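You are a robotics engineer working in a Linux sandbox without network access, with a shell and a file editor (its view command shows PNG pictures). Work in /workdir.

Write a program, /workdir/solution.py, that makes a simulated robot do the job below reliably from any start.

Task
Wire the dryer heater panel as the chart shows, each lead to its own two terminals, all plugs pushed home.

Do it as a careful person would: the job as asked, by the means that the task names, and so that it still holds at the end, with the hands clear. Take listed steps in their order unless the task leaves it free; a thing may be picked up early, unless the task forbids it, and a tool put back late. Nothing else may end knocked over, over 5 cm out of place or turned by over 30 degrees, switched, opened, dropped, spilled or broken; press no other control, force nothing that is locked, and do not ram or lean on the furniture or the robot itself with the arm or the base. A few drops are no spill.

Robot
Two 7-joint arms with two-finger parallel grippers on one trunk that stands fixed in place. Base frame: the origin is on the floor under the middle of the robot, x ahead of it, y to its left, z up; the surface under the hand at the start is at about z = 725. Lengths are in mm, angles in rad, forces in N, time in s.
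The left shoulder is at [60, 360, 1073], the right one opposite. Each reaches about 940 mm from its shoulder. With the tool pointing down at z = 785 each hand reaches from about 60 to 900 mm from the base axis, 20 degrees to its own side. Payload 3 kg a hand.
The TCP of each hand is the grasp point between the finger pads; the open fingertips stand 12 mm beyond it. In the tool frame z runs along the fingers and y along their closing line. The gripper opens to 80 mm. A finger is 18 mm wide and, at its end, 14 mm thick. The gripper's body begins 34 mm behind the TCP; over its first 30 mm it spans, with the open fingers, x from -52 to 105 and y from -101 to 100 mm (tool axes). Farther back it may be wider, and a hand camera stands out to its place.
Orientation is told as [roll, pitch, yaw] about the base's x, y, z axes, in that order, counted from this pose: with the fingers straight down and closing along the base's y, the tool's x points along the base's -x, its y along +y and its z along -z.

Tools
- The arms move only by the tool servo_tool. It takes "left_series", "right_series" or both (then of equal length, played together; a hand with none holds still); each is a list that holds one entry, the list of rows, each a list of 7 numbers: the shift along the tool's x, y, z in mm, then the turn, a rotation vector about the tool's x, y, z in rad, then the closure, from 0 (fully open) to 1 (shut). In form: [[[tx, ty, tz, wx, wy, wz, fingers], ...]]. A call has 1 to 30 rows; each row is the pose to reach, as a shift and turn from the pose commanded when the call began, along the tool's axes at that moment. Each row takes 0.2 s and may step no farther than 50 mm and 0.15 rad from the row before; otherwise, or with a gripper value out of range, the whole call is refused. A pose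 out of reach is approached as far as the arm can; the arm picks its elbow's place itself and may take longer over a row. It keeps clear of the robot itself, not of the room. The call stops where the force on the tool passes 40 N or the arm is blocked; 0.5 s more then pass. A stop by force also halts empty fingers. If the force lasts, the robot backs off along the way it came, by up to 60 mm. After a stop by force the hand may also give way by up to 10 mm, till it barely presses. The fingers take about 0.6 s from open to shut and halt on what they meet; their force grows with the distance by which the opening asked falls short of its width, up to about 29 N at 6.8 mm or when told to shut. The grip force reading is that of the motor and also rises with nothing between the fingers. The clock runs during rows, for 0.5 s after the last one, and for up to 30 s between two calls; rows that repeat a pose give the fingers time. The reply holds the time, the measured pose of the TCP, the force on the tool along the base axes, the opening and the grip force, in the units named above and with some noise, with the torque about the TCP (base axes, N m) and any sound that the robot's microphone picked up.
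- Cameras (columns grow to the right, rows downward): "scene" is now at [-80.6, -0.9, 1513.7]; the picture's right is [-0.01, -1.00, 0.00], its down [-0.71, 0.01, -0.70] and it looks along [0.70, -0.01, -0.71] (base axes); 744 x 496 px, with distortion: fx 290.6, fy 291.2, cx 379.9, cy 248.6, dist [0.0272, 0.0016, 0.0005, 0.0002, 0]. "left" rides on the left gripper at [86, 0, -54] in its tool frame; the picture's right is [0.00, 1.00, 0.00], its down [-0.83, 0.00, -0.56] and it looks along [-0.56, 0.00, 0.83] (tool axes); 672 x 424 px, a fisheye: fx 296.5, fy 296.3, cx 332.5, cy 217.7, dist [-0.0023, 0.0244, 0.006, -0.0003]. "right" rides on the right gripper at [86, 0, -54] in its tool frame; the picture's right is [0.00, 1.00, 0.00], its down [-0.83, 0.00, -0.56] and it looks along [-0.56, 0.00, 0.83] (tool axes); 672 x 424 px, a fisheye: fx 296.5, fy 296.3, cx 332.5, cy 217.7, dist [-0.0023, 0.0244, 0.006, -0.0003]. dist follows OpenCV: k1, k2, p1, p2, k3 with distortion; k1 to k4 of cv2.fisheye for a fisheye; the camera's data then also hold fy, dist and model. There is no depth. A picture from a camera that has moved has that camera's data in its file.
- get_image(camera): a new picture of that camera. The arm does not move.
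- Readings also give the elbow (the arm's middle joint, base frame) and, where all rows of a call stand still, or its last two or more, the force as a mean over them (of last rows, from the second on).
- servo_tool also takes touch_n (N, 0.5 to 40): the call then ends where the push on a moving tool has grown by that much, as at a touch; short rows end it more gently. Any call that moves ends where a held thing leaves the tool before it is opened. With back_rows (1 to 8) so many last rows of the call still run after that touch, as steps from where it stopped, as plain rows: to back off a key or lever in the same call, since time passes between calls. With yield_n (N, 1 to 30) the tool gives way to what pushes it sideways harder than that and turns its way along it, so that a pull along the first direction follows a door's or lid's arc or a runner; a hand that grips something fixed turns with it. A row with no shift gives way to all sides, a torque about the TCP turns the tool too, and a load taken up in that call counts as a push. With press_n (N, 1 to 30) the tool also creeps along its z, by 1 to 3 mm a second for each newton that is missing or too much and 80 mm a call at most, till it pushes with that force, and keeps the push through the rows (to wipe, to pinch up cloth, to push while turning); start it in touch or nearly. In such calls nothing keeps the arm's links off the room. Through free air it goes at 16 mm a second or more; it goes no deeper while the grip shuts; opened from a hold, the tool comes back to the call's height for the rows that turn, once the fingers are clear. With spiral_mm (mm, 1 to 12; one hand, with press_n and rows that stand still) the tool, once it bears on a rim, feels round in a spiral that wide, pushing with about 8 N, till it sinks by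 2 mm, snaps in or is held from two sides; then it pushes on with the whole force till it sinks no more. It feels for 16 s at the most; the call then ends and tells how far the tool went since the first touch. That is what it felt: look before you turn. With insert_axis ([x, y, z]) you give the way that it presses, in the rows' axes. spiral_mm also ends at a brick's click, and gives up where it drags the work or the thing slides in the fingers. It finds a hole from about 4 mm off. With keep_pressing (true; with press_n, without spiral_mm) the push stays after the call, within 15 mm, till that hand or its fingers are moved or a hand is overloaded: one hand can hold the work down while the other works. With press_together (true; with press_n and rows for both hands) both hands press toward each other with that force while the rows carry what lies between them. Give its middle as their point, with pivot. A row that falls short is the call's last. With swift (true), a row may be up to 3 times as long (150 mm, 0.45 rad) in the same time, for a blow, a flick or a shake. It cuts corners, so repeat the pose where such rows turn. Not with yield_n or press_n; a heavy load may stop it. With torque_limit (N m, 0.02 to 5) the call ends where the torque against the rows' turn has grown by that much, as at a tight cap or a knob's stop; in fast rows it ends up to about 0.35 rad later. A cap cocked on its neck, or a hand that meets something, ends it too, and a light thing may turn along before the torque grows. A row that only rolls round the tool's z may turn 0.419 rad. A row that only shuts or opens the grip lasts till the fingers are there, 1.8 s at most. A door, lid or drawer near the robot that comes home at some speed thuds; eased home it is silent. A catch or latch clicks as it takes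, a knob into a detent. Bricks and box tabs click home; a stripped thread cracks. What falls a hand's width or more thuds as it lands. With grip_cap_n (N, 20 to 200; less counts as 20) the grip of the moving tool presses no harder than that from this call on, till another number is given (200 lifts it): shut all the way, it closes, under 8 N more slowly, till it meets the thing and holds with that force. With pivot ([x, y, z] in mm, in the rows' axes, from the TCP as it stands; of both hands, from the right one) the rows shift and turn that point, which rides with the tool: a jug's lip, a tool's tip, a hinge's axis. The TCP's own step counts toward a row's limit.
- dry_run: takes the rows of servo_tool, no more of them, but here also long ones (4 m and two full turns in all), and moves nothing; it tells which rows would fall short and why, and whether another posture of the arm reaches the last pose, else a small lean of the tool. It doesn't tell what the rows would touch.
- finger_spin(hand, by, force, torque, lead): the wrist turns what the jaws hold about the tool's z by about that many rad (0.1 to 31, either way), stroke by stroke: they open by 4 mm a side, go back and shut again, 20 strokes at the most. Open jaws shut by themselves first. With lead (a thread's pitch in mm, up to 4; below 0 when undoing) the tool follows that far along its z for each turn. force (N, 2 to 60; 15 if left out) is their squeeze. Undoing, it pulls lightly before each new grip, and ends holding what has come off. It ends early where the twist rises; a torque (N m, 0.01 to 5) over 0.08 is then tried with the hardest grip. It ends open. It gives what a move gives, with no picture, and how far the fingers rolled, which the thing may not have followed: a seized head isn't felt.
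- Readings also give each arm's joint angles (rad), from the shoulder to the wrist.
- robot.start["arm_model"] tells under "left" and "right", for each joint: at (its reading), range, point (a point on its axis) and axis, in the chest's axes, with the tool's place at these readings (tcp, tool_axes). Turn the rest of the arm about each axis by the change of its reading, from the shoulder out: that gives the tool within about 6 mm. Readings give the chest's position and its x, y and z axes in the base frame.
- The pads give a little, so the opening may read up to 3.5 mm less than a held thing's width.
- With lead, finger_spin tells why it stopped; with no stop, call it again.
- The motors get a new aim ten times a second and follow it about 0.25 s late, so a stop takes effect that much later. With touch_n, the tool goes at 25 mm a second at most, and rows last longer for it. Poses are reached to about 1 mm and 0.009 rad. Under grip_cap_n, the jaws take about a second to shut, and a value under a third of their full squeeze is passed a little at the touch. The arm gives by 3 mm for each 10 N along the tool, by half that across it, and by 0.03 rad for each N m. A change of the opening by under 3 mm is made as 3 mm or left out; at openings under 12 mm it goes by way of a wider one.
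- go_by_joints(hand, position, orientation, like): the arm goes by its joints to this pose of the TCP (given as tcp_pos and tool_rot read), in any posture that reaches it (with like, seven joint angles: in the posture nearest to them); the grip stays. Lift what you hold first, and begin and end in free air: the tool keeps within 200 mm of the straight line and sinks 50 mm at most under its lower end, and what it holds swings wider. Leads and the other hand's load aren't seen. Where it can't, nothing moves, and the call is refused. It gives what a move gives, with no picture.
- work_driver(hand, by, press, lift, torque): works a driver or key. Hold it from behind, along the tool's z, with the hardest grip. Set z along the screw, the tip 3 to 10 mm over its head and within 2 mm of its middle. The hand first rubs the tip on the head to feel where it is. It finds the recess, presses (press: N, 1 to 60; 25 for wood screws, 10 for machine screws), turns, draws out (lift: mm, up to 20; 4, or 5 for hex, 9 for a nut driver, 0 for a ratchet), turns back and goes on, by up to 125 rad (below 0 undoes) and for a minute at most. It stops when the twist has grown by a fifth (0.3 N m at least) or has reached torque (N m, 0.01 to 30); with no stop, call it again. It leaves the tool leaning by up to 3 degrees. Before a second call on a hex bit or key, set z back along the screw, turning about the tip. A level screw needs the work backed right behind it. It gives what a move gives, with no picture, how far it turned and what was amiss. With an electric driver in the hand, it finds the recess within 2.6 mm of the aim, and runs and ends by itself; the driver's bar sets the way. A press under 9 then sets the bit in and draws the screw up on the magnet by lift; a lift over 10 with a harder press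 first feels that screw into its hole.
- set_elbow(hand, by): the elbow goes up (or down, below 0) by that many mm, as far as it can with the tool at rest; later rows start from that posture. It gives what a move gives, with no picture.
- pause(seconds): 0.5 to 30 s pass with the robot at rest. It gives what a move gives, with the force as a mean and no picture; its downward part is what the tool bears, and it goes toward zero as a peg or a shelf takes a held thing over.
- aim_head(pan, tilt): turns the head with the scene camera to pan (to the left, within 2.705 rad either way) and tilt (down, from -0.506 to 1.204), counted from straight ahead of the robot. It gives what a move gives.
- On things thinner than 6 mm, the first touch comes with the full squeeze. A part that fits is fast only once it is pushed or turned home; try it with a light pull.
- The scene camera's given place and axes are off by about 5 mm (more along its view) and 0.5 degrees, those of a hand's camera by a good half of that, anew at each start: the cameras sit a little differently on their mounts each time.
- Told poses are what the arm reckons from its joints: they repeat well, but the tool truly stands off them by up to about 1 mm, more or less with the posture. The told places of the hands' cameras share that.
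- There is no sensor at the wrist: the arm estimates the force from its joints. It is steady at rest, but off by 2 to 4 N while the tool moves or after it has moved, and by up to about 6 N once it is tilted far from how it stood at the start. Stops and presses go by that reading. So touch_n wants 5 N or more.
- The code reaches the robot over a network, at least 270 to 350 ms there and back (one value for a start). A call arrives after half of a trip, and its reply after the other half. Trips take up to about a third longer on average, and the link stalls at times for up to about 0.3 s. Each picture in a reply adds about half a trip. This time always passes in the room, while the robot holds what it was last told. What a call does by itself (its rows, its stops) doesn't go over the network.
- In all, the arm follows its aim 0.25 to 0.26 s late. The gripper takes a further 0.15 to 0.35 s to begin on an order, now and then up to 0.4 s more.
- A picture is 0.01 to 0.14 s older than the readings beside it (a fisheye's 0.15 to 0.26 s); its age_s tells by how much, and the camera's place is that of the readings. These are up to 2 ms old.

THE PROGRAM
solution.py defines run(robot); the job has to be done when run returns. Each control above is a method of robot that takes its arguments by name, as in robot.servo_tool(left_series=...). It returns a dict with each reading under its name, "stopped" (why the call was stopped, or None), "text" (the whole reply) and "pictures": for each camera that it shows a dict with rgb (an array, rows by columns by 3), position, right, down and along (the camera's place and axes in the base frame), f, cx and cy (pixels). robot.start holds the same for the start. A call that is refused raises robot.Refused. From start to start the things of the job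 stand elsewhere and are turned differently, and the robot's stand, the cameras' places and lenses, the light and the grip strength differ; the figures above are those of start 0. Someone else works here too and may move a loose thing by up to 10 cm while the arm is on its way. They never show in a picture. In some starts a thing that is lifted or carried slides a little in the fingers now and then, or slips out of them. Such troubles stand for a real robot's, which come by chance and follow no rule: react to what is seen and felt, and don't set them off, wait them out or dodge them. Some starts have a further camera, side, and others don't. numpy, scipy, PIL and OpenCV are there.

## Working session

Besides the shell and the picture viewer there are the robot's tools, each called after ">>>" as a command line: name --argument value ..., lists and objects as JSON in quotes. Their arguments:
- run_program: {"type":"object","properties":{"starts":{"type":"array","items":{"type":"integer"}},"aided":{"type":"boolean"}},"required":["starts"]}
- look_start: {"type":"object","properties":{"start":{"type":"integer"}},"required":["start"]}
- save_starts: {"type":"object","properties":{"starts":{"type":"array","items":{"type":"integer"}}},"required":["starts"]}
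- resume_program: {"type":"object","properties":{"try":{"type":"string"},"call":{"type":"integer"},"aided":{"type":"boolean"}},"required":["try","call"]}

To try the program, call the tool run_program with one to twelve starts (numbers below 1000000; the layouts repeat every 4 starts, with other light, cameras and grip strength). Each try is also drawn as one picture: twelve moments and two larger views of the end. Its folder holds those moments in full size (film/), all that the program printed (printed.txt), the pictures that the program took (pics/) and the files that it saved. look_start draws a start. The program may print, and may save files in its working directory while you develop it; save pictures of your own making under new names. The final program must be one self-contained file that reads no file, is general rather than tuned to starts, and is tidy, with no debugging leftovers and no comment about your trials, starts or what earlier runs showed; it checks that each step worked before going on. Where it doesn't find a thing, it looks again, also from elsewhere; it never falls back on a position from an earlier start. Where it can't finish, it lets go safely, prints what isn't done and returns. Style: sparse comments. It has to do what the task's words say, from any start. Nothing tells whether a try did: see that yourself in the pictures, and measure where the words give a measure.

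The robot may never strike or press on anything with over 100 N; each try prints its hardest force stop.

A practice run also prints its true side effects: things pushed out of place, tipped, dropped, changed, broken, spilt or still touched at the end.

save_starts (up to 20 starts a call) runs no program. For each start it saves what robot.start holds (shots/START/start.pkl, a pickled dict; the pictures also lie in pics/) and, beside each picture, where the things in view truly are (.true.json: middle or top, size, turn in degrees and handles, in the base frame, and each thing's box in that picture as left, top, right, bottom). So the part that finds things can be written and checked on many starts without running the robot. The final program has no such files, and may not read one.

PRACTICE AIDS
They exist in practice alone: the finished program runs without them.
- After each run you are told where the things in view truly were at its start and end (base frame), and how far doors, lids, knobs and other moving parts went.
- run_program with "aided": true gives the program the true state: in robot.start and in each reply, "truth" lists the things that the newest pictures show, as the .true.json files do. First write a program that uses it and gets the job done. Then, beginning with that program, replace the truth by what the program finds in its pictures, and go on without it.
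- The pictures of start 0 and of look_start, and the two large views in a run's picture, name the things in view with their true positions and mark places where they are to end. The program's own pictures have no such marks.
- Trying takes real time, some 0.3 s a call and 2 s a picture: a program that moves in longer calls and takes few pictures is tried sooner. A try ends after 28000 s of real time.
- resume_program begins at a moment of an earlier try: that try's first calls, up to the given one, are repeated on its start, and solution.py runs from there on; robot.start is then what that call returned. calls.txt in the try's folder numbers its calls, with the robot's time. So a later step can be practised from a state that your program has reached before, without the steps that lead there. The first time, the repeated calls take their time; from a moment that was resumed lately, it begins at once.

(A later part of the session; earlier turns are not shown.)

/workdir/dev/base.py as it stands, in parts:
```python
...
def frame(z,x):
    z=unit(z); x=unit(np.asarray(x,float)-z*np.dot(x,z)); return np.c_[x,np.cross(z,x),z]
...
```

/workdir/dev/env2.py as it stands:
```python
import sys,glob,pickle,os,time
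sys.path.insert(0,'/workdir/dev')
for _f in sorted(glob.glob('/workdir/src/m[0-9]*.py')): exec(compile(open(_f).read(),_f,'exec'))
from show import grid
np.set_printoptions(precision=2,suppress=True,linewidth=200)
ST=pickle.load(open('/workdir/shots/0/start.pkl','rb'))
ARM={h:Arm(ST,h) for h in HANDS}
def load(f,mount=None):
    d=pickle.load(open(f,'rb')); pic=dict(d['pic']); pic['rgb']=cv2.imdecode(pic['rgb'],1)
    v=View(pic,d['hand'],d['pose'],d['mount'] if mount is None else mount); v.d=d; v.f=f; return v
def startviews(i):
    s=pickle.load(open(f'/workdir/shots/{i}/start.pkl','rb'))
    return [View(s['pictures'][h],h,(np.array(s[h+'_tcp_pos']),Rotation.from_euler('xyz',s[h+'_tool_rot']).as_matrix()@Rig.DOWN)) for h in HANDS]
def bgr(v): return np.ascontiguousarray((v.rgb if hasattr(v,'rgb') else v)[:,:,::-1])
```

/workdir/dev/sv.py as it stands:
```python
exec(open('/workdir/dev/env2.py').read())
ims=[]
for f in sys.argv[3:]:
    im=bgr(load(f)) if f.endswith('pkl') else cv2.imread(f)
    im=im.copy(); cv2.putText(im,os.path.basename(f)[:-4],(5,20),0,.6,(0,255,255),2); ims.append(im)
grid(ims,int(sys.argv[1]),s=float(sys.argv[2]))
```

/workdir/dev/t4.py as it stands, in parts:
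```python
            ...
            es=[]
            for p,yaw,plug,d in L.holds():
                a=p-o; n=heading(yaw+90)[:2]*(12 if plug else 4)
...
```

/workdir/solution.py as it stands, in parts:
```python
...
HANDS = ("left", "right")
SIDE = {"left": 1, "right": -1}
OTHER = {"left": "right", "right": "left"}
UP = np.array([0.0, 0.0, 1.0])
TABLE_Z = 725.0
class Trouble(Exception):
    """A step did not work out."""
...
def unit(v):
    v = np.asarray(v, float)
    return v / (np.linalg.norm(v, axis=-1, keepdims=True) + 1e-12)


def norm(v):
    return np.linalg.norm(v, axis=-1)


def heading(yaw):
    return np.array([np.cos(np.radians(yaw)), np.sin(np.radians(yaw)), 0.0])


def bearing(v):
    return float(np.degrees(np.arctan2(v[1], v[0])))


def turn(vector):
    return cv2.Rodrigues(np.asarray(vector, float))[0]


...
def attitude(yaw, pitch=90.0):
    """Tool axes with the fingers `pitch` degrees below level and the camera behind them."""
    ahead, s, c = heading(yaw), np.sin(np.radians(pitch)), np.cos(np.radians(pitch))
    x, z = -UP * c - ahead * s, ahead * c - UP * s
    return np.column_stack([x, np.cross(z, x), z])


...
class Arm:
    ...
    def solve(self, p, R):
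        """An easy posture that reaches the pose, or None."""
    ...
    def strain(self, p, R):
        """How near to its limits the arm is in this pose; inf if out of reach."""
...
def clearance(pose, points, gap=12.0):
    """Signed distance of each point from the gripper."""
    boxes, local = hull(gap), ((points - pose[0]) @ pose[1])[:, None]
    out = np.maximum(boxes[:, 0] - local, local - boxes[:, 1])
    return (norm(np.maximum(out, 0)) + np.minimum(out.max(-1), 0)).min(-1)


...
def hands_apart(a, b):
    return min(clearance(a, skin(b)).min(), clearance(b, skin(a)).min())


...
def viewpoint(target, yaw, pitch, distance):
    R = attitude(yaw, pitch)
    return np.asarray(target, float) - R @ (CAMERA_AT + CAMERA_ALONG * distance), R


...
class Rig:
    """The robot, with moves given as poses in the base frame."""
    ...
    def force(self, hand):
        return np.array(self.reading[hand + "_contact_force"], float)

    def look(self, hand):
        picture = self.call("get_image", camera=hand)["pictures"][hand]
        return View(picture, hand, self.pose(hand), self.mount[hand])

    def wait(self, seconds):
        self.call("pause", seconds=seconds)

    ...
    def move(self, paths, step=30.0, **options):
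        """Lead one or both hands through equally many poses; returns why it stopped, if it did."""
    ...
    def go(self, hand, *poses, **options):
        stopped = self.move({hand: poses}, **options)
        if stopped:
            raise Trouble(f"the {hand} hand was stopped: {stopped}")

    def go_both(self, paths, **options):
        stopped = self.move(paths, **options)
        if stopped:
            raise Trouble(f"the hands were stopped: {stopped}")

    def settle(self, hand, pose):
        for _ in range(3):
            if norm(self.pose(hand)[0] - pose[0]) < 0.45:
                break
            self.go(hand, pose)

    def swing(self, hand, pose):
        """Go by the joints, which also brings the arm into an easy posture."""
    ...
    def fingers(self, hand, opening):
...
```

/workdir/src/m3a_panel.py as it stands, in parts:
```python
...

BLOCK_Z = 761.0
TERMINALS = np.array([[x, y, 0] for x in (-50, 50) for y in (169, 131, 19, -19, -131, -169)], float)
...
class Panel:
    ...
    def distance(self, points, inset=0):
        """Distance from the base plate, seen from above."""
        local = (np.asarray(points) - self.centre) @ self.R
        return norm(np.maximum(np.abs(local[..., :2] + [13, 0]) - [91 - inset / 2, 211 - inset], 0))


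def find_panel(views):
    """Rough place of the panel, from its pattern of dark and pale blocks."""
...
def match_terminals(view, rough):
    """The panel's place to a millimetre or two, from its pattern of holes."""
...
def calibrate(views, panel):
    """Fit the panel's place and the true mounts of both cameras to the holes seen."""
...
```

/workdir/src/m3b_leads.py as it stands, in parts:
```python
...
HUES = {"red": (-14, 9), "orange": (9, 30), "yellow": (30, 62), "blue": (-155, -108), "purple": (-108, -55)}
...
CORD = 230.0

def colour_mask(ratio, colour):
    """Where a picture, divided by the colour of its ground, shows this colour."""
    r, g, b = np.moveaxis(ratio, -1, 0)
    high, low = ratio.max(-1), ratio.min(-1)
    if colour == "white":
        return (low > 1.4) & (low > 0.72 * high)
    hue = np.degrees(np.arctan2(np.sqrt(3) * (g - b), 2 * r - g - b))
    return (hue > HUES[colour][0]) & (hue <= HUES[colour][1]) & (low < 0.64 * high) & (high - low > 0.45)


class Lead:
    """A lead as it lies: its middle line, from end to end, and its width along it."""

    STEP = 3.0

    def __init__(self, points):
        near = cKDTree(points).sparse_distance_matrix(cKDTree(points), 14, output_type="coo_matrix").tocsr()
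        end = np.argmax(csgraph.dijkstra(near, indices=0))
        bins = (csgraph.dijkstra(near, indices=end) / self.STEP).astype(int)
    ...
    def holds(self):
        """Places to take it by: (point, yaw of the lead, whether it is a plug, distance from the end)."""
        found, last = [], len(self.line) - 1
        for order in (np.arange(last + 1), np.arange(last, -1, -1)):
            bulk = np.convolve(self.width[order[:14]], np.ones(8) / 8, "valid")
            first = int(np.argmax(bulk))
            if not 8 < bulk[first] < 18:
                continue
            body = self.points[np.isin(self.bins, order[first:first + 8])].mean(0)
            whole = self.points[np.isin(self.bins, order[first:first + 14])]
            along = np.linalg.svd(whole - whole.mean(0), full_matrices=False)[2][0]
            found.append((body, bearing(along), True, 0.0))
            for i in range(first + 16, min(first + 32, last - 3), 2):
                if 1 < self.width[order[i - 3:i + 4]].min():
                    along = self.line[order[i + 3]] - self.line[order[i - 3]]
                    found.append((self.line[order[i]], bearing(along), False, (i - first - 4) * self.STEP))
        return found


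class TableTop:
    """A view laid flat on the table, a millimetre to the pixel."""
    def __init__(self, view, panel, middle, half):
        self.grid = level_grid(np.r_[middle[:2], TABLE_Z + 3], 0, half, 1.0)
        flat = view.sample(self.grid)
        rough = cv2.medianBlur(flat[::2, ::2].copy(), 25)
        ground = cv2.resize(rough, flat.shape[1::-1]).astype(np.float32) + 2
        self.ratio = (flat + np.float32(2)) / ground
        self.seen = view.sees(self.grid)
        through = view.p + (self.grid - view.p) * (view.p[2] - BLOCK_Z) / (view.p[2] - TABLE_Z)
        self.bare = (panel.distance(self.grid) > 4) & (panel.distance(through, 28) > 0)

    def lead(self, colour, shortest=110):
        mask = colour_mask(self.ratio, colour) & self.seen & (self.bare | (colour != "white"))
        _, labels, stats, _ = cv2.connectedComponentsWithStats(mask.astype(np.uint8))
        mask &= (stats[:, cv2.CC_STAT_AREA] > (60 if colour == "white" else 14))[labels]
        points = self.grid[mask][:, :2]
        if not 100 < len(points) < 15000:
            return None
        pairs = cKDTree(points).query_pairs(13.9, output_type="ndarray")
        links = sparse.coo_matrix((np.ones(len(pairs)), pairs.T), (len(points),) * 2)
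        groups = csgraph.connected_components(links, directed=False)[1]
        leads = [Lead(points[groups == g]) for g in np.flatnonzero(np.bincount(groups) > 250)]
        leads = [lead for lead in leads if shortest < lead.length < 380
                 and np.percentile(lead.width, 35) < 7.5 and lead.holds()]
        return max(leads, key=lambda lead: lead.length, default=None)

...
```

View /workdir/dev/a.png

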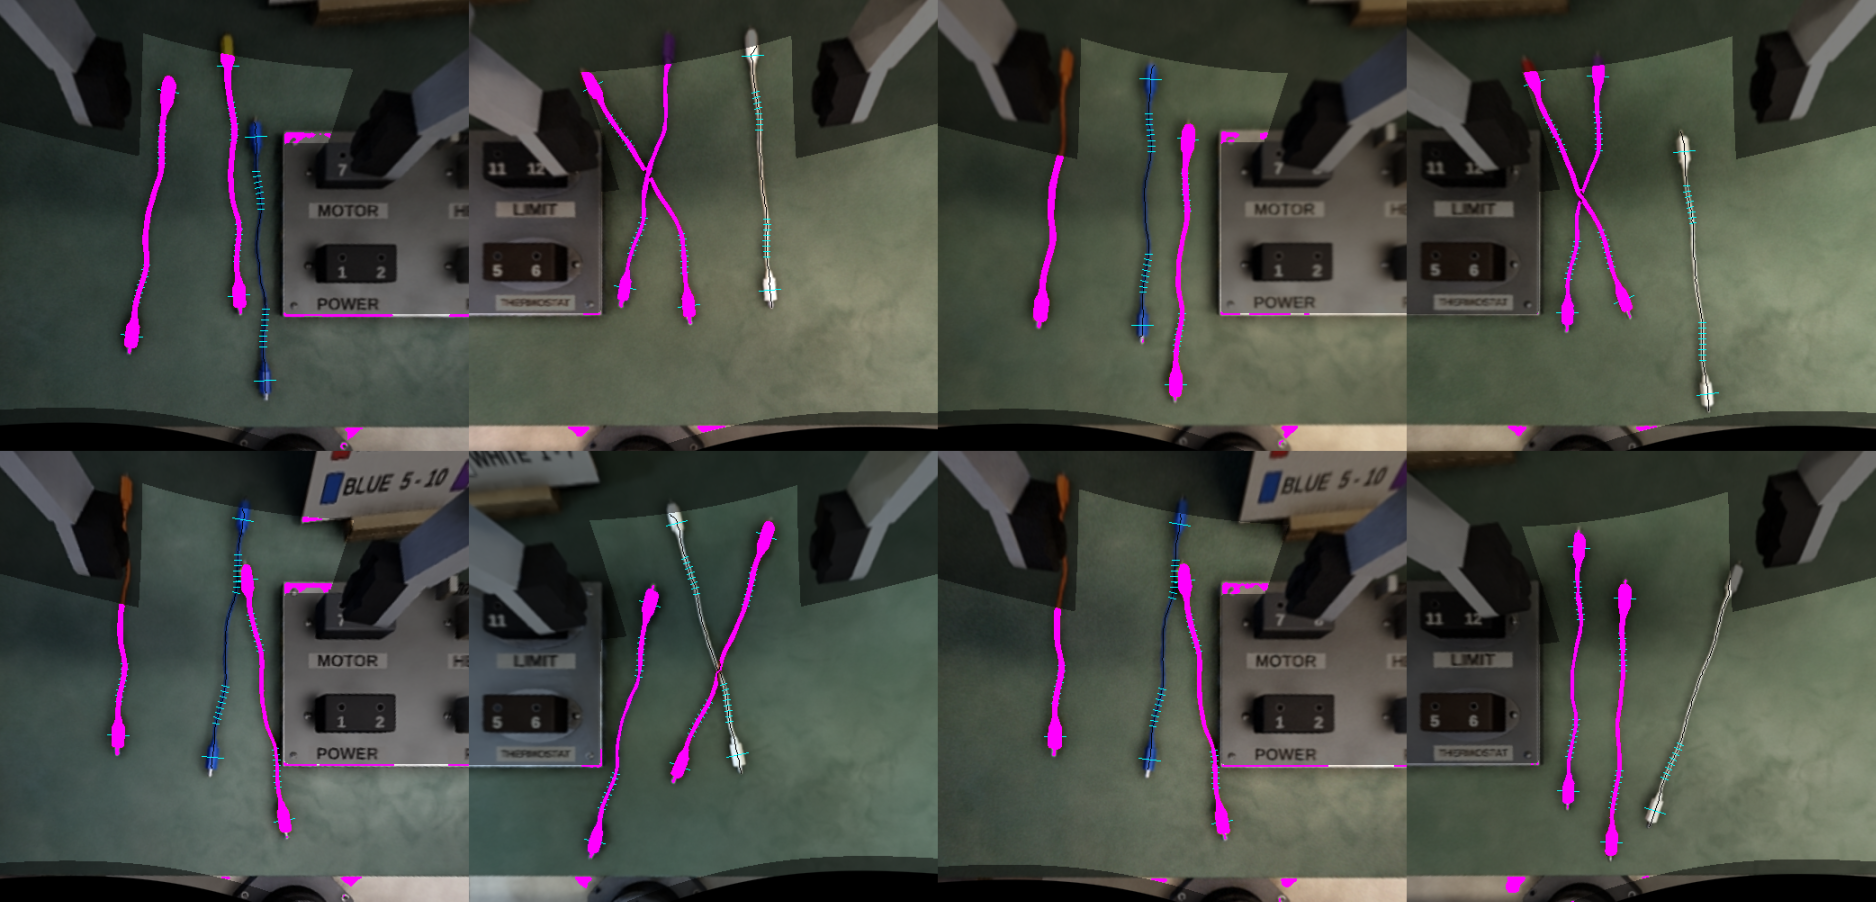

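```bash
cd /workdir; python3 - <<'E'
s=open('/workdir/src/m3b_leads.py').read()
a=s.index('def colour_mask'); b=s.index('class Lead')
s=s[:a]+'''def colour_strength(ratio, colour):
    """How strongly a picture, divided by the colour of its ground, shows this colour."""
    r, g, b = np.moveaxis(ratio, -1, 0)
    high, low = ratio.max(-1), ratio.min(-1)
    if colour == "white":
        return np.maximum(low - 1, 0) * (low > 0.72 * high)
    hue = np.degrees(np.arctan2(np.sqrt(3) * (g - b), 2 * r - g - b))
    return (high - low) * ((hue > HUES[colour][0]) & (hue <= HUES[colour][1]) & (low < 0.7 * high))


def colour_mask(ratio, colour):
    strength = colour_strength(ratio, colour)
    return strength > np.maximum(0.4, 0.45 * ndimage.maximum_filter(strength, 7))


'''+s[b:]
s=s.replace('''(point, yaw of the lead, whether it is a plug, distance from the end)''','''(point, yaw toward the far end, distance from the near plug)''')
s=s.replace('''            found.append((body, bearing(along), True, 0.0))''','''            found.append((body, bearing(along * np.sign(along @ (whole.mean(0) - body))), 0.0))''')
s=s.replace('''bearing(along), False, (i''','''bearing(along), (i''')
s=s.replace("np.percentile(lead.width, 35) < 7.5","np.percentile(lead.width, 35) < 8")
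s=s.replace("        self.bare = (panel.distance(self.grid) > 4) & (panel.distance(through, 28) > 0)","        self.bare = (panel.distance(self.grid) > 4) & (panel.distance(through, 18) > 0)")
open('/workdir/src/m3b_leads.py','w').write(s)
s=open('/workdir/src/m3a_panel.py').read()
s=s.replace("[13, 0]) - [91 - inset / 2, 211 - inset]","[15, 0]) - [92, 211 - inset]").replace("BLOCK_Z = 761.0","BLOCK_Z = 761.5")
open('/workdir/src/m3a_panel.py','w').write(s)
E
sed -i 's/for p,yaw,plug,d in L.holds():/for p,yaw,d in L.holds():\n                plug=d==0/' dev/t4.py; python3 dev/t4.py | cut -c1-170
cat > src/m5_job.py <<'E'
# ---------------------------------------------------------------------- job

PIN, NOSE = 9.0, 21.0
LEAN = 26.0
SEAT = np.array([0.5, 0.0, 8.8])


class Grip:
    """Where a plug sits in a hand: its middle and the way its pin points, in the tool frame."""

    def __init__(self, middle=SEAT, lean=LEAN):
        self.middle, self.lean = np.array(middle, float), lean
        self.axis = np.array([np.sin(np.radians(lean)), 0, np.cos(np.radians(lean))])
        self.tip = self.middle + NOSE * self.axis

    def pose(self, tip, yaw):
        """The hand's pose with the plug upright and its tip at this point."""
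        R = attitude(yaw, 90 - self.lean)
        return tip - R @ self.tip, R


def arch(a, b):
    """The likely course of a cord between two plugged terminals."""
    share = np.linspace(0, 1, 17)[:, None]
    rise = 2.05 * np.sqrt(max(CORD ** 2 - 1.1 * norm(b - a) ** 2, 0)) * share * (1 - share)
    return a + (b - a) * share ** 2 * (3 - 2 * share) + UP * (33 + rise * 0.85)


def shortfall(distance, wanted):
    return np.maximum(0, 1 - np.asarray(distance) / wanted) ** 2


def shifted(pose, by):
    return pose[0] + by, pose[1]


class Job:
    def __init__(self, robot):
        self.rig = Rig(robot)
        self.panel, self.wiring = None, {}
        self.plugged = {}

    # ---- places

    def stage(self):
        """Where plugs change hands: over the bare table in front of the panel."""
        return np.r_[(self.panel.centre - self.panel.R[:, 0] * 172)[:2], TABLE_Z + 75]

    def park(self, hand):
        self.rig.swing(hand, (np.array([520.0, SIDE[hand] * 380, 1000]), attitude(-25 * SIDE[hand], 85)))

    def posts(self):
        return np.reshape([self.panel.sockets[i] + UP * h for i in self.plugged for h in (5, 15, 25, 35)], (-1, 3))

    def arches(self):
        return np.reshape([arch(*self.panel.sockets[list(pair)]) for pair in self.wiring.values()
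                           if all(i in self.plugged for i in pair)], (-1, 3))

    def crowding(self, pose, posts, gap=12):
        """Cost of the plugs and cords that stand in the gripper's way."""
        return (30 * shortfall(clearance(pose, posts, gap) - 6, 14).sum()
                + 0.15 * shortfall(clearance(pose, self.arches(), gap), 15).sum())

    # ---- survey

    def survey(self):
        rig = self.rig
        rough = find_panel([rig.look(h) for h in HANDS])
        views = []
        self.park("right")
        for hand in HANDS:
            side = SIDE[hand]
            for aim, yaw, pitch, distance in (([0, 0], -20, 90, 280), ([0, 50], -75, 65, 220),
                                              ([0, 50], 20, 95, 220), ([-30, 70], -40, 110, 190)):
                target = rough.centre + [aim[0], aim[1] * side, 0]
                pose = viewpoint(target, yaw * side, pitch, distance)
                if rig.arms[hand].solve(*pose) is not None:
                    rig.swing(hand, pose)
                    views.append(rig.look(hand))
            self.park(hand)
        self.panel, rig.mount = calibrate(views, match_terminals(views[0], rough))

    # ---- lifting a lead

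    def table_view(self, hand):
        middle = self.panel.centre + [-15, SIDE[hand] * 320, TABLE_Z - BLOCK_Z]
        self.rig.fingers(hand, 80)
        self.rig.swing(hand, viewpoint(middle, -5 * SIDE[hand], 105, 320))
        return TableTop(self.rig.look(hand), self.panel, middle, (250, 260))

    def best_hold(self, hand, top, lead):
        clutter, best = top.clutter(lead), (np.inf, None)
        clutter = np.c_[clutter, np.full(len(clutter), TABLE_Z + 3)]
        for point, yaw, inward in lead.holds():
            pose, opening = (np.r_[point, TABLE_Z + 13], attitude(yaw)), 18 if inward else 26
            cost = (inward > 0) + inward / 60 + self.rig.arms[hand].strain(*pose)
            tips = pose[0] + np.array([[x, y * (opening / 2 + 14), 0] for x in (-9, 9) for y in (-1, 1)]) @ pose[1].T
            cost += 6 * shortfall(self.panel.distance(tips).min(), 5)
            cost += 4 * min(1.5, shortfall(clearance(pose, clutter, opening).min(initial=99), 5))
            cost += self.crowding(pose, self.posts(), opening)
            if cost < best[0]:
                best = cost, (pose, opening, inward)
        return best

    def lift(self, hand, colour, hold):
        rig = self.rig
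        pose = hold[0]
        rig.swing(hand, shifted(pose, UP * 190))
        rig.go(hand, shifted(pose, UP * 130))
        top = TableTop(rig.look(hand), self.panel, pose[0] + [40, 0, 0], (150, 120))
        lead = top.lead(colour, 70)
        hold = lead and self.best_hold(hand, top, lead)[1]
        if not hold:
            raise Trouble(f"the {colour} lead is no longer where it was")
        pose, opening, inward = hold
        rig.opening[hand] = opening
        rig.go(hand, shifted(pose, UP * 130), shifted(pose, UP * 16), step=20)
        rig.move({hand: [shifted(pose, -UP * 4)]}, step=2, touch_n=6)
        print("touch", rig.pose(hand)[0], pose[0], inward)
        rig.go(hand, shifted(rig.pose(hand), UP * 1.0))
        print("gap", rig.fingers(hand, 0))
        drop = CORD + 8 - inward
        high = np.r_[pose[0][:2], self.stage()[2] + drop]
        rig.go(hand, shifted(pose, UP * 30), (high, pose[1]), step=15)
        yaw = -70 * SIDE[hand]
        place = self.stage() - heading(yaw) * 55 + UP * drop
        rig.go(hand, (np.r_[place[0], high[1:]], pose[1]), (place, attitude(yaw)), step=20)

    # ---- taking a hanging plug

    def take(self, hand, colour):
        rig, yaw = self.rig, -70 * SIDE[hand]
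        ahead, left = heading(yaw), heading(yaw + 90)
        rig.opening[hand] = 80
        watch = (self.stage() - ahead * 85 + UP * 55, attitude(yaw, 80))
        if norm(rig.pose(hand)[0] - watch[0]) > 150:
            rig.swing(hand, shifted(watch, UP * 60 - ahead * 70))
        rig.go(hand, watch)
        rig.wait(5)
        middle, axis = self.hanging(hand, colour)
        R = turn(ahead * np.radians(10) * SIDE[hand]) @ attitude(yaw, 90 - LEAN)
        goal = (middle - R @ SEAT - left * 11 * SIDE[hand], R)
        rig.opening[hand] = 64
        rig.go(hand, shifted(goal, -ahead * 60))
        rig.go(hand, goal, step=8)
        rig.settle(hand, goal)
        print("gap", rig.fingers(hand, 0))

    def swap(self, low):
        """The lower hand rises; the other sinks and lets its end hang."""
        rig, high = self.rig, OTHER[low]
        stage, up_yaw, down_yaw = self.stage(), -70 * SIDE[low], -70 * SIDE[high]
        rising, sinking = attitude(up_yaw, 90 - LEAN), attitude(down_yaw, 70)
        rig.go_both({low: [(stage - heading(up_yaw) * 75 + UP * 30, rising),
                           (stage - heading(up_yaw) * 75 + UP * 120, rising),
                           (stage - heading(up_yaw) * 45 + UP * 185, rising)],
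                     high: [(stage - heading(down_yaw) * 75 + UP * 170, sinking),
                            (stage - heading(down_yaw) * 75 + UP * 100, sinking),
                            (stage - heading(down_yaw) * 55 + UP * 45, sinking)]}, step=15)
        rig.look(low)
        rig.fingers(high, 80)

    # ---- plugging in

    def yaws(self, hand, terminal, mate, grip, posts):
        """(cost, yaw) of the ways a hand can stand over a terminal, best first."""
        socket, found = self.panel.sockets[terminal], []
        for yaw in SIDE[hand] * np.arange(-110, 31, 10):
            pose = grip.pose(socket - UP * PIN, yaw)
            behind = max(0, -unit(self.panel.sockets[mate] - socket) @ heading(yaw))
            cost = self.rig.arms[hand].strain(*pose) + self.crowding(pose, posts, 26) + behind
            if np.isfinite(cost):
                found.append((cost, yaw))
        return sorted(found)

    def plan(self, pair, grips):
        """Which hand plugs which terminal first, how it stands, and where the other waits meanwhile."""
        options = []
        for first, (a, b) in itertools.product(HANDS, (pair, pair[::-1])):
            second, socket = OTHER[first], self.panel.sockets[a]
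            later = self.yaws(second, b, a, grips[second], np.r_[self.posts(), socket + np.outer([5, 20, 35], UP)])
            crossed = SIDE[first] * (self.panel.sockets[b] - socket)[1] > 30
            for cost, yaw in self.yaws(first, a, b, grips[first], self.posts())[:3] if later and not crossed else []:
                options.append((cost + later[0][0], first, a, b, yaw, later[0][1]))
        best = (np.inf, None)
        for cost, first, a, b, yaw, later in sorted(options):
            if cost > best[0]:
                break
            second, socket = OTHER[first], self.panel.sockets[a]
            seated = grips[first].pose(socket - UP * PIN, yaw)
            for way, facing in itertools.product(range(-30, 61, 30), (50, 75, 100)):
                spot = socket + heading(-SIDE[first] * (90 + way)) * 125 + UP * 80
                waiting = grips[second].pose(spot, SIDE[first] * facing)
                room = min(hands_apart(shifted(seated, UP * h), waiting) for h in (0, 50))
                total = cost + 20 * shortfall(room, 45) + self.crowding(waiting, self.posts())
                total += abs(SIDE[first] * facing - later) / 300 + norm(spot - self.panel.sockets[b]) / 1000
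                if total < best[0]:
                    total += self.rig.arms[second].strain(*waiting)
                    if total < best[0]:
                        best = total, (first, a, b, yaw, later, waiting, room)
        print("plan", best[0], best[1][:5], best[1][5][0], best[1][6])
        return best[1][:6]

    def push_in(self, hand, terminal, grip, yaw):
        rig, socket = self.rig, self.panel.sockets[terminal]
        for off in (0, 3.5, -3.5):
            level = grip.pose(socket + heading(yaw) * off, yaw)
            rig.go(hand, shifted(level, UP * 4), step=10)
            rig.settle(hand, shifted(level, UP * 4))
            rig.sounds.clear()
            stopped = rig.move({hand: [shifted(level, -UP * 16)]}, step=1, touch_n=19)
            print("push", terminal + 1, off, "depth", level[0] - rig.pose(hand)[0], rig.force(hand), rig.sounds)
            if "snap" in rig.sounds:
                return
        raise Trouble("no snap")

    def let_go(self, hand, yaw, height):
        rig = self.rig
        rig.go(hand, shifted(rig.pose(hand), UP * 2))
        rig.fingers(hand, 28)
        back = shifted(rig.pose(hand), UP * 15 - heading(yaw) * 18)
        rig.go(hand, back, shifted(back, UP * height - heading(yaw) * 25), step=10)

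    def wire(self, colour, grips):
        rig = self.rig
        first, a, b, yaw, later, waiting = self.plan(self.wiring[colour], grips)
        second, sockets = OTHER[first], self.panel.sockets
        above, stage = grips[first].pose(sockets[a] + UP * 30, yaw), self.stage()
        abreast = {h: (stage + [0, SIDE[h] * 75, 160], attitude(-70 * SIDE[h], 90 - LEAN)) for h in HANDS}
        rig.go_both({first: [abreast[first], shifted(above, UP * 110), above],
                     second: [abreast[second], shifted(waiting, UP * 110), waiting]}, step=20)
        self.push_in(first, a, grips[first], yaw)
        self.plugged[a] = colour
        rig.look(second)
        self.let_go(first, yaw, 130)
        rig.go(first, shifted(rig.pose(first), [-60, SIDE[first] * 130, 50]))
        rig.go(second, grips[second].pose(sockets[b] + UP * 70, later), step=15)
        rig.look(first)
        self.push_in(second, b, grips[second], later)
        self.plugged[b] = colour
        rig.look(first)
        self.let_go(second, later, 170)
        rig.look(first)


E
cat > dev/x2.py <<'E'
def truth_plugs(rig,colour):
    return [t for t in rig.truth if t['name']==colour+' plug']
def _hanging(self,hand,colour):
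    rig=self.rig; rig.note=colour
    rig.look(OTHER[hand],'hang'); T=truth_plugs(rig,colour); rig.look(hand,'hang'); T=truth_plugs(rig,colour)+T
    t=min(T,key=lambda t:round(t['centre'][2]/20)); print('hanging',t['centre'],t['tilt'],'from stage',t['centre']-self.stage())
    return np.array(t['centre']),-UP
Job.hanging=_hanging
def _measure(self,hand,colour):
    rig=self.rig; yaw=-70*SIDE[hand]; p=rig.pose(hand)[0]
    rig.go(hand,(p,attitude(yaw,64))); rig.look(hand,'flat'); t0=min(truth_plugs(rig,colour),key=lambda t:norm(t['centre']-p))
    rig.go(hand,(self.stage()-heading(yaw)*30-UP*10,attitude(yaw,90))); rig.look(hand,'held'); p,R=rig.pose(hand)
    t=min(truth_plugs(rig,colour),key=lambda t:norm(t['centre']-p)); m=R.T@(t['centre']-p)
    print('held',hand,m,'tilt',t['tilt'],t0['tilt']); return Grip(m,t['tilt'])
def run(robot):
    job=Job(robot); rig=job.rig; job.survey(); print(job.panel.centre)
    job.wiring={c:(a-1,b-1) for c,a,b in (('purple',8,9),('blue',5,10),('orange',4,11),('yellow',6,12),('red',2,3),('white',1,7))}
    for colour in job.wiring:
        hand='left' if colour in('blue','yellow','orange') else 'right'
        print('=====',colour,rig.n,rig.reading['t'])
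        top=job.table_view(hand); cost,hold=job.best_hold(hand,top,top.lead(colour)); print('hold cost',cost)
        job.lift(hand,colour,hold)
        job.take(OTHER[hand],colour); grips={OTHER[hand]:_measure(job,OTHER[hand],colour)}
        job.swap(OTHER[hand]); job.take(hand,colour); grips[hand]=_measure(job,hand,colour)
        job.wire(colour,grips)
        for h in HANDS: job.park(h)
E
cat > build.sh <<'E'
#!/bin/bash
cd /workdir; cat src/m[0-9]*.py "$@" > solution.py; python3 -m py_compile solution.py && wc -l solution.py
E
chmod +x build.sh; ./build.sh src/dbg.py dev/x2.py
```

```text
0 ora 303 [-0.  1. -5.] yel 285 [ 0. -1. -5.] blu 303 [-2. -1. -8.] red 303 [ 0.  1. -1.] pur 279 [ 1.  1. 11.] whi 300  0.8
4 ora 303 [ 0. -1. -4.] yel 279 [ 1. -2. -5.] blu 300 [ 0. -2. -7.] red 303 [ 2. -0. -0.] pur 270 [ 2. -1. 11.] whi 294  0.8
1 ora 192 [ 1. -0. -5.] yel 303 [-1. -1. -4.] blu 303 [ 0. -2. -5.] red 291 [ 1. -1.  7.] pur 294 [ 0. -0. -9.] whi 303  0.7
5 ora 186 [ 2.  2. -4.] yel 303 [ 0.  0. -4.] blu 303 [-0. -0. -4.] red 291 [2. 1. 7.] pur 297 [ 1.  2. -8.] whi 309  0.7
9 ora 186 [ 2. -0. -5.] yel 303 [-0. -1. -5.] blu 303 [ 0. -2. -5.] red 291 [ 1. -1.  7.] pur 294 [ 1. -0. -9.] whi 309  0.7
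13 ora 189 [ 1.  0. -5.] yel 303 [-0. -2. -5.] blu 303 [ 1. -2. -5.] red 294 [ 3. -1.  8.] pur 297 [ 2. -1. -9.] whi 303  0.7
2 ora 159 [ 2.  0. -5.] yel 303 [-1. -1. -5.] blu 294 [ 2. -1. -6.] red 303 [ 0. -1.  1.] pur 303 [ 1. -0. -5.] whi 306  0.8
6 ora 159 [ 2.  0. -6.] yel 303 [-1. -1. -5.] blu 291 [ 1.  0. -7.] red 303 [ 0. -1.  0.] pur 303 [ 0. -0. -5.] whi 300  0.8
14 ora 159 [ 3.  1. -4.] yel 303 [-1. -0. -5.] blu 288 [ 0.  1. -7.] red 303 [1. 0. 1.] pur 303 [-2.  2. -5.] whi 297  0.7
18 ora 159 [ 1.  1. -6.] yel 303 [-1. -1. -5.] blu 288 [-0. -0. -6.] red 303 [-1.  0.  0.] pur 303 [-2.  1. -4.] whi 300  0.8
3 ora 303 [ 0. -1. -5.] yel 303 [ 0. -1. -5.] blu 303 [ 0. -2. -6.] red 303 [-0. -1. -5.] pur 303 [ 1. -0. -5.] whi 285  0.7
7 ora 306 [ 0.  0. -5.] yel 306 [ 0. -1. -5.] blu 303 [-0.  0. -7.] red 303 [-0. -0. -4.] pur 306 [-1.  1. -6.] whi 297  0.8
834 solution.py
```

>>> run_program --starts '[0,1,2]' --aided true

```text
start 0: the program crashed; ended at 80 s after 39 calls; force stops 0; side effects: none; picture: runs/013_start0/film.png
truly, at the start (base frame, mm): red lead middle [766.0, -244.0, 728.0]; red plug middle [640.0, -283.0, 730.0], turned -173.0 degrees; red plug middle [882.0, -177.0, 730.0], turned -150.0 degrees; orange lead middle [742.0, 393.0, 728.0]; orange plug middle [609.0, 413.0, 730.0], turned 178.0 degrees; orange plug middle [875.0, 374.0, 730.0], turned 164.0 degrees; yellow lead middle [787.0, 302.0, 728.0]; yellow plug middle [652.0, 296.0, 730.0], turned -171.0 degrees; yellow plug middle [921.0, 309.0, 730.0], turned 176.0 degrees; blue lead middle [694.0, 272.0, 728.0]; blue plug middle [559.0, 267.0, 730.0], turned -170.0 degrees; blue plug middle [828.0, 278.0, 730.0], turned 177.0 degrees; purple lead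 middle [790.0, -241.0, 729.0]; purple plug middle [658.0, -212.0, 730.0], turned 160.0 degrees; purple plug middle [923.0, -261.0, 730.0], turned -174.0 degrees; white lead middle [792.0, -363.0, 728.0]
truly, at the end (base frame, mm): red lead middle [766.0, -244.0, 728.0]; red plug middle [640.0, -283.0, 730.0], turned -173.0 degrees; red plug middle [882.0, -177.0, 730.0], turned -150.0 degrees; orange lead middle [742.0, 393.0, 728.0]; orange plug middle [609.0, 413.0, 730.0], turned 178.0 degrees; orange plug middle [875.0, 374.0, 730.0], turned 164.0 degrees; yellow lead middle [787.0, 302.0, 728.0]; yellow plug middle [652.0, 296.0, 730.0], turned -171.0 degrees; yellow plug middle [921.0, 309.0, 730.0], turned 176.0 degrees; blue lead middle [694.0, 272.0, 728.0]; blue plug middle [559.0, 267.0, 730.0], turned -170.0 degrees; blue plug middle [828.0, 278.0, 730.0], turned 177.0 degrees; purple lead middle [790.0, -241.0, 729.0]; purple plug middle [658.0, -212.0, 730.0], turned 160.0 degrees; purple plug middle [923.0, -261.0, 730.0], turned -174.0 degrees; white lead middle [792.0, -363.0, 728.0]
[739.1  29.5 762.2]
===== purple 21 41.2
hold cost 1.438430765116594
   [29 servo_tool t=55.0] stopped in row 5 (right hand): the force on the tool changed by as much as was asked; the commanded pose now lies on the row's line, as far along as the tool got ["stopped in row 5 (right hand): the force on the tool changed by as much as was asked; the commanded pose now lies on the row's line, as far along as the tool got"]
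touch [ 660.2 -213.1  749. ] [ 660.  -213.3  738. ] 0.0
gap 0.0
hanging [658.0, -212.0, 730.0] 90 from stage [  90.9 -241.9  -70. ]
   [39 servo_tool t=80.0] None ['left hand out of reach, approached as far as the arm can: row 6 (row 6: the arm would meet the other arm; short by 13.0 mm and 0.017 rad)']
Traceback (most recent call last):
  File "solution.py", line 831, in run
    job.take(OTHER[hand],colour); grips={OTHER[hand]:_measure(job,OTHER[hand],colour)}
    ~~~~~~~~^^^^^^^^^^^^^^^^^^^^
  File "solution.py", line 680, in take
    rig.go(hand, shifted(goal, -ahead * 60))
    ~~~~~~^^^^^^^^^^^^^^^^^^^^^^^^^^^^^^^^^^
  File "solution.py", line 499, in go
    raise Trouble(f"the {hand} hand was stopped: {stopped}")
<run_path>.Trouble: the left hand was stopped: fell short

start 1: the program crashed; ended at 131 s after 68 calls; force stops 0; side effects: heater purple lead a is still touched; heater purple lead b is still touched; heater purple lead is still touched; picture: runs/013_start1/film.png
truly, at the start (base frame, mm): red lead middle [771.0, -229.0, 729.0]; red plug middle [646.0, -280.0, 730.0], turned -166.0 degrees; red plug middle [895.0, -177.0, 730.0], turned -156.0 degrees; orange lead middle [770.0, 429.0, 728.0]; orange plug middle [636.0, 444.0, 730.0], turned -180.0 degrees; orange plug middle [904.0, 416.0, 730.0], turned 167.0 degrees; yellow lead middle [689.0, 289.0, 728.0]; yellow plug middle [554.0, 296.0, 730.0], turned -177.0 degrees; yellow plug middle [823.0, 283.0, 730.0], turned 170.0 degrees; blue lead middle [754.0, 327.0, 728.0]; blue plug middle [619.0, 333.0, 730.0], turned -175.0 degrees; blue plug middle [889.0, 323.0, 730.0], turned 172.0 degrees; purple lead middle [765.0, -235.0, 728.0]; purple plug middle [632.0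, -218.0, 730.0], turned -171.0 degrees; purple plug middle [898.0, -251.0, 730.0], turned 172.0 degrees; white lead middle [678.0, -359.0, 728.0]
truly, at the end (base frame, mm): red lead middle [767.0, -237.0, 728.0]; red plug middle [890.0, -182.0, 730.0], turned -159.0 degrees; orange lead middle [770.0, 429.0, 728.0]; orange plug middle [636.0, 444.0, 730.0], turned -180.0 degrees; orange plug middle [904.0, 416.0, 730.0], turned 167.0 degrees; yellow lead middle [689.0, 289.0, 728.0]; yellow plug middle [554.0, 296.0, 730.0], turned -177.0 degrees; yellow plug middle [823.0, 283.0, 730.0], turned 170.0 degrees; blue lead middle [754.0, 327.0, 728.0]; blue plug middle [619.0, 333.0, 730.0], turned -175.0 degrees; blue plug middle [889.0, 323.0, 730.0], turned 172.0 degrees; purple lead middle [810.0, 92.0, 867.0]; purple plug middle [791.0, 49.0, 776.0], turned 69.0 degrees; purple plug middle [790.0, 173.0, 862.0], turned 50.0 degrees; white lead middle [678.0, -359.0, 728.0]; white plug middle [544.0, -371.0, 730.0], turned -170.0 degrees
[740.4  29.2 760.9]
===== purple 19 36.9
hold cost 0.02114877033124795
   [27 servo_tool t=51.7] stopped in row 11 (right hand): the force on the tool changed by as much as was asked; the commanded pose now lies on the row's line, as far along as the tool got ["stopped in row 11 (right hand): the force on the tool changed by as much as was asked; the commanded pose now lies on the row's line, as far along as the tool got"]
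touch [ 634.5 -219.4  737.4] [ 635.1 -219.5  738. ] 0.0
gap 10.8
hanging [574.0, 39.0, 799.0] 2 from stage [ 5.6  9.9 -1. ]
gap 10.0
held left [ 1.2  0.3 10. ] tilt 23 3
hanging [559.0, 34.0, 804.0] 13 from stage [-9.4  4.9  4. ]
gap 10.0
held right [ 3.5 -0.1 12.9] tilt 17 7
plan 0.1772919376976801 ('right', 8, 7, np.int64(40), np.int64(-90)) [790.5 176.  871.6] 49.237298003820285
push 9 0 depth [-0.6 -0.9  5.8] [-4.8 -4.8 17.2] []
Traceback (most recent call last):
  File "solution.py", line 833, in run
    job.wire(colour,grips)
    ~~~~~~~~^^^^^^^^^^^^^^
  File "solution.py", line 768, in wire
    self.push_in(first, a, grips[first], yaw)
    ~~~~~~~~~~~~^^^^^^^^^^^^^^^^^^^^^^^^^^^^^
  File "solution.py", line 744, in push_in
    rig.go(hand, shifted(level, UP * 4), step=10)
    ~~~~~~^^^^^^^^^^^^^^^^^^^^^^^^^^^^^^^^^^^^^^^
  File "solution.py", line 499, in go
    raise Trouble(f"the {hand} hand was stopped: {stopped}")
<run_path>.Trouble: the right hand was stopped: fell short

start 2: the program crashed; ended at 122 s after 62 calls; force stops 0; side effects: heater purple lead a is still touched; heater purple lead b is still touched; heater purple lead is still touched; picture: runs/013_start2/film.png
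truly, at the start (base frame, mm): red lead middle [756.0, -323.0, 729.0]; red plug middle [631.0, -273.0, 730.0], turned 160.0 degrees; red plug middle [883.0, -367.0, 730.0], turned 164.0 degrees; orange lead middle [797.0, 425.0, 728.0]; orange plug middle [662.0, 429.0, 730.0], turned -175.0 degrees; orange plug middle [932.0, 421.0, 730.0], turned 171.0 degrees; yellow lead middle [703.0, 267.0, 728.0]; yellow plug middle [570.0, 246.0, 730.0], turned -165.0 degrees; yellow plug middle [836.0, 288.0, 730.0], turned -178.0 degrees; blue lead middle [772.0, 308.0, 728.0]; blue plug middle [638.0, 325.0, 730.0], turned -180.0 degrees; blue plug middle [906.0, 292.0, 730.0], turned 167.0 degrees; purple lead middle [679.0, -211.0, 728.0]; purple plug middle [548.0, -180.0, 730.0], turned 173.0 degrees; purple plug middle [811.0, -241.0, 730.0], turned 160.0 degrees; white lead middle [773.0, -304.0, 728.0]
truly, at the end (base frame, mm): red lead middle [756.0, -323.0, 729.0]; red plug middle [631.0, -273.0, 730.0], turned 160.0 degrees; red plug middle [883.0, -367.0, 730.0], turned 164.0 degrees; orange lead middle [797.0, 425.0, 728.0]; orange plug middle [662.0, 429.0, 730.0], turned -175.0 degrees; yellow lead middle [703.0, 267.0, 728.0]; yellow plug middle [570.0, 246.0, 730.0], turned -165.0 degrees; blue lead middle [772.0, 308.0, 728.0]; blue plug middle [638.0, 325.0, 730.0], turned -180.0 degrees; purple lead middle [573.0, 36.0, 907.0]; purple plug middle [558.0, 67.0, 969.0], turned -99.0 degrees; purple plug middle [557.0, 4.0, 782.0], turned -82.0 degrees; white lead middle [773.0, -304.0, 728.0]; white plug middle [643.0, -337.0, 730.0], turned -164.0 degrees; white plug middle [903.0, -268.0, 730.0], turned -171.0 degrees; wiring chart middle [989.0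, 29.0, 861.0], turned -84.0 degrees
[740.5  29.2 762.2]
===== purple 19 36.0
hold cost 0.030941034341959495
   [27 servo_tool t=53.8] stopped in row 11 (right hand): the force on the tool changed by as much as was asked; the commanded pose now lies on the row's line, as far along as the tool got ["stopped in row 11 (right hand): the force on the tool changed by as much as was asked; the commanded pose now lies on the row's line, as far along as the tool got"]
touch [ 806.8 -240.9  737.1] [ 806.8 -241.3  738. ] 0.0
gap 10.9
hanging [571.0, 34.0, 799.0] 2 from stage [ 2.5  4.5 -1. ]
gap 9.9
held left [-0.9  0.2 11.9] tilt 22 3
hanging [570.0, 34.0, 801.0] 11 from stage [1.5 4.5 1. ]
gap 10.1
   [62 servo_tool t=121.8] None ['right hand out of reach, approached as far as the arm can: row 5 (row 5: the arm would meet the other arm; short by 7.0 mm and 0.087 rad)']
Traceback (most recent call last):
  File "solution.py", line 832, in run
    job.swap(OTHER[hand]); job.take(hand,colour); grips[hand]=_measure(job,hand,colour)
                                                              ~~~~~~~~^^^^^^^^^^^^^^^^^
  File "solution.py", line 820, in _measure
    rig.go(hand,(self.stage()-heading(yaw)*30-UP*10,attitude(yaw,90))); rig.look(hand,'held'); p,R=rig.pose(hand)
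    ~~~~~~^^^^^^^^^^^^^^^^^^^^^^^^^^^^^^^^^^^^^^^^^^^^^^^^^^^^^^^^^^^^
  File "solution.py", line 499, in go
    raise Trouble(f"the {hand} hand was stopped: {stopped}")
<run_path>.Trouble: the right hand was stopped: fell short
```

```bash
cd /workdir; ls runs/013_start1/*.pkl | tail -12; python3 dev/sv.py 3 0.9 runs/013_start0/v*lift.pkl runs/013_start1/v*hang.pkl runs/013_start1/v*held.pkl runs/013_start1/v*flat.pkl; tail -5 runs/013_start1/calls.txt | cut -c1-200
```

```text
runs/013_start1/v0018_right_survey.pkl
runs/013_start1/v0022_right_table_view.pkl
runs/013_start1/v0025_right_lift.pkl
runs/013_start1/v0035_right_hang.pkl
runs/013_start1/v0036_left_hang.pkl
runs/013_start1/v0042_left_flat.pkl
runs/013_start1/v0044_left_held.pkl
runs/013_start1/v0046_left_swap.pkl
runs/013_start1/v0050_left_hang.pkl
runs/013_start1/v0051_right_hang.pkl
runs/013_start1/v0059_right_flat.pkl
runs/013_start1/v0061_right_held.pkl
64 123.0 s servo_tool
65 124.1 s servo_tool
66 125.2 s servo_tool
67 130.0 s servo_tool
68 131.2 s servo_tool
```

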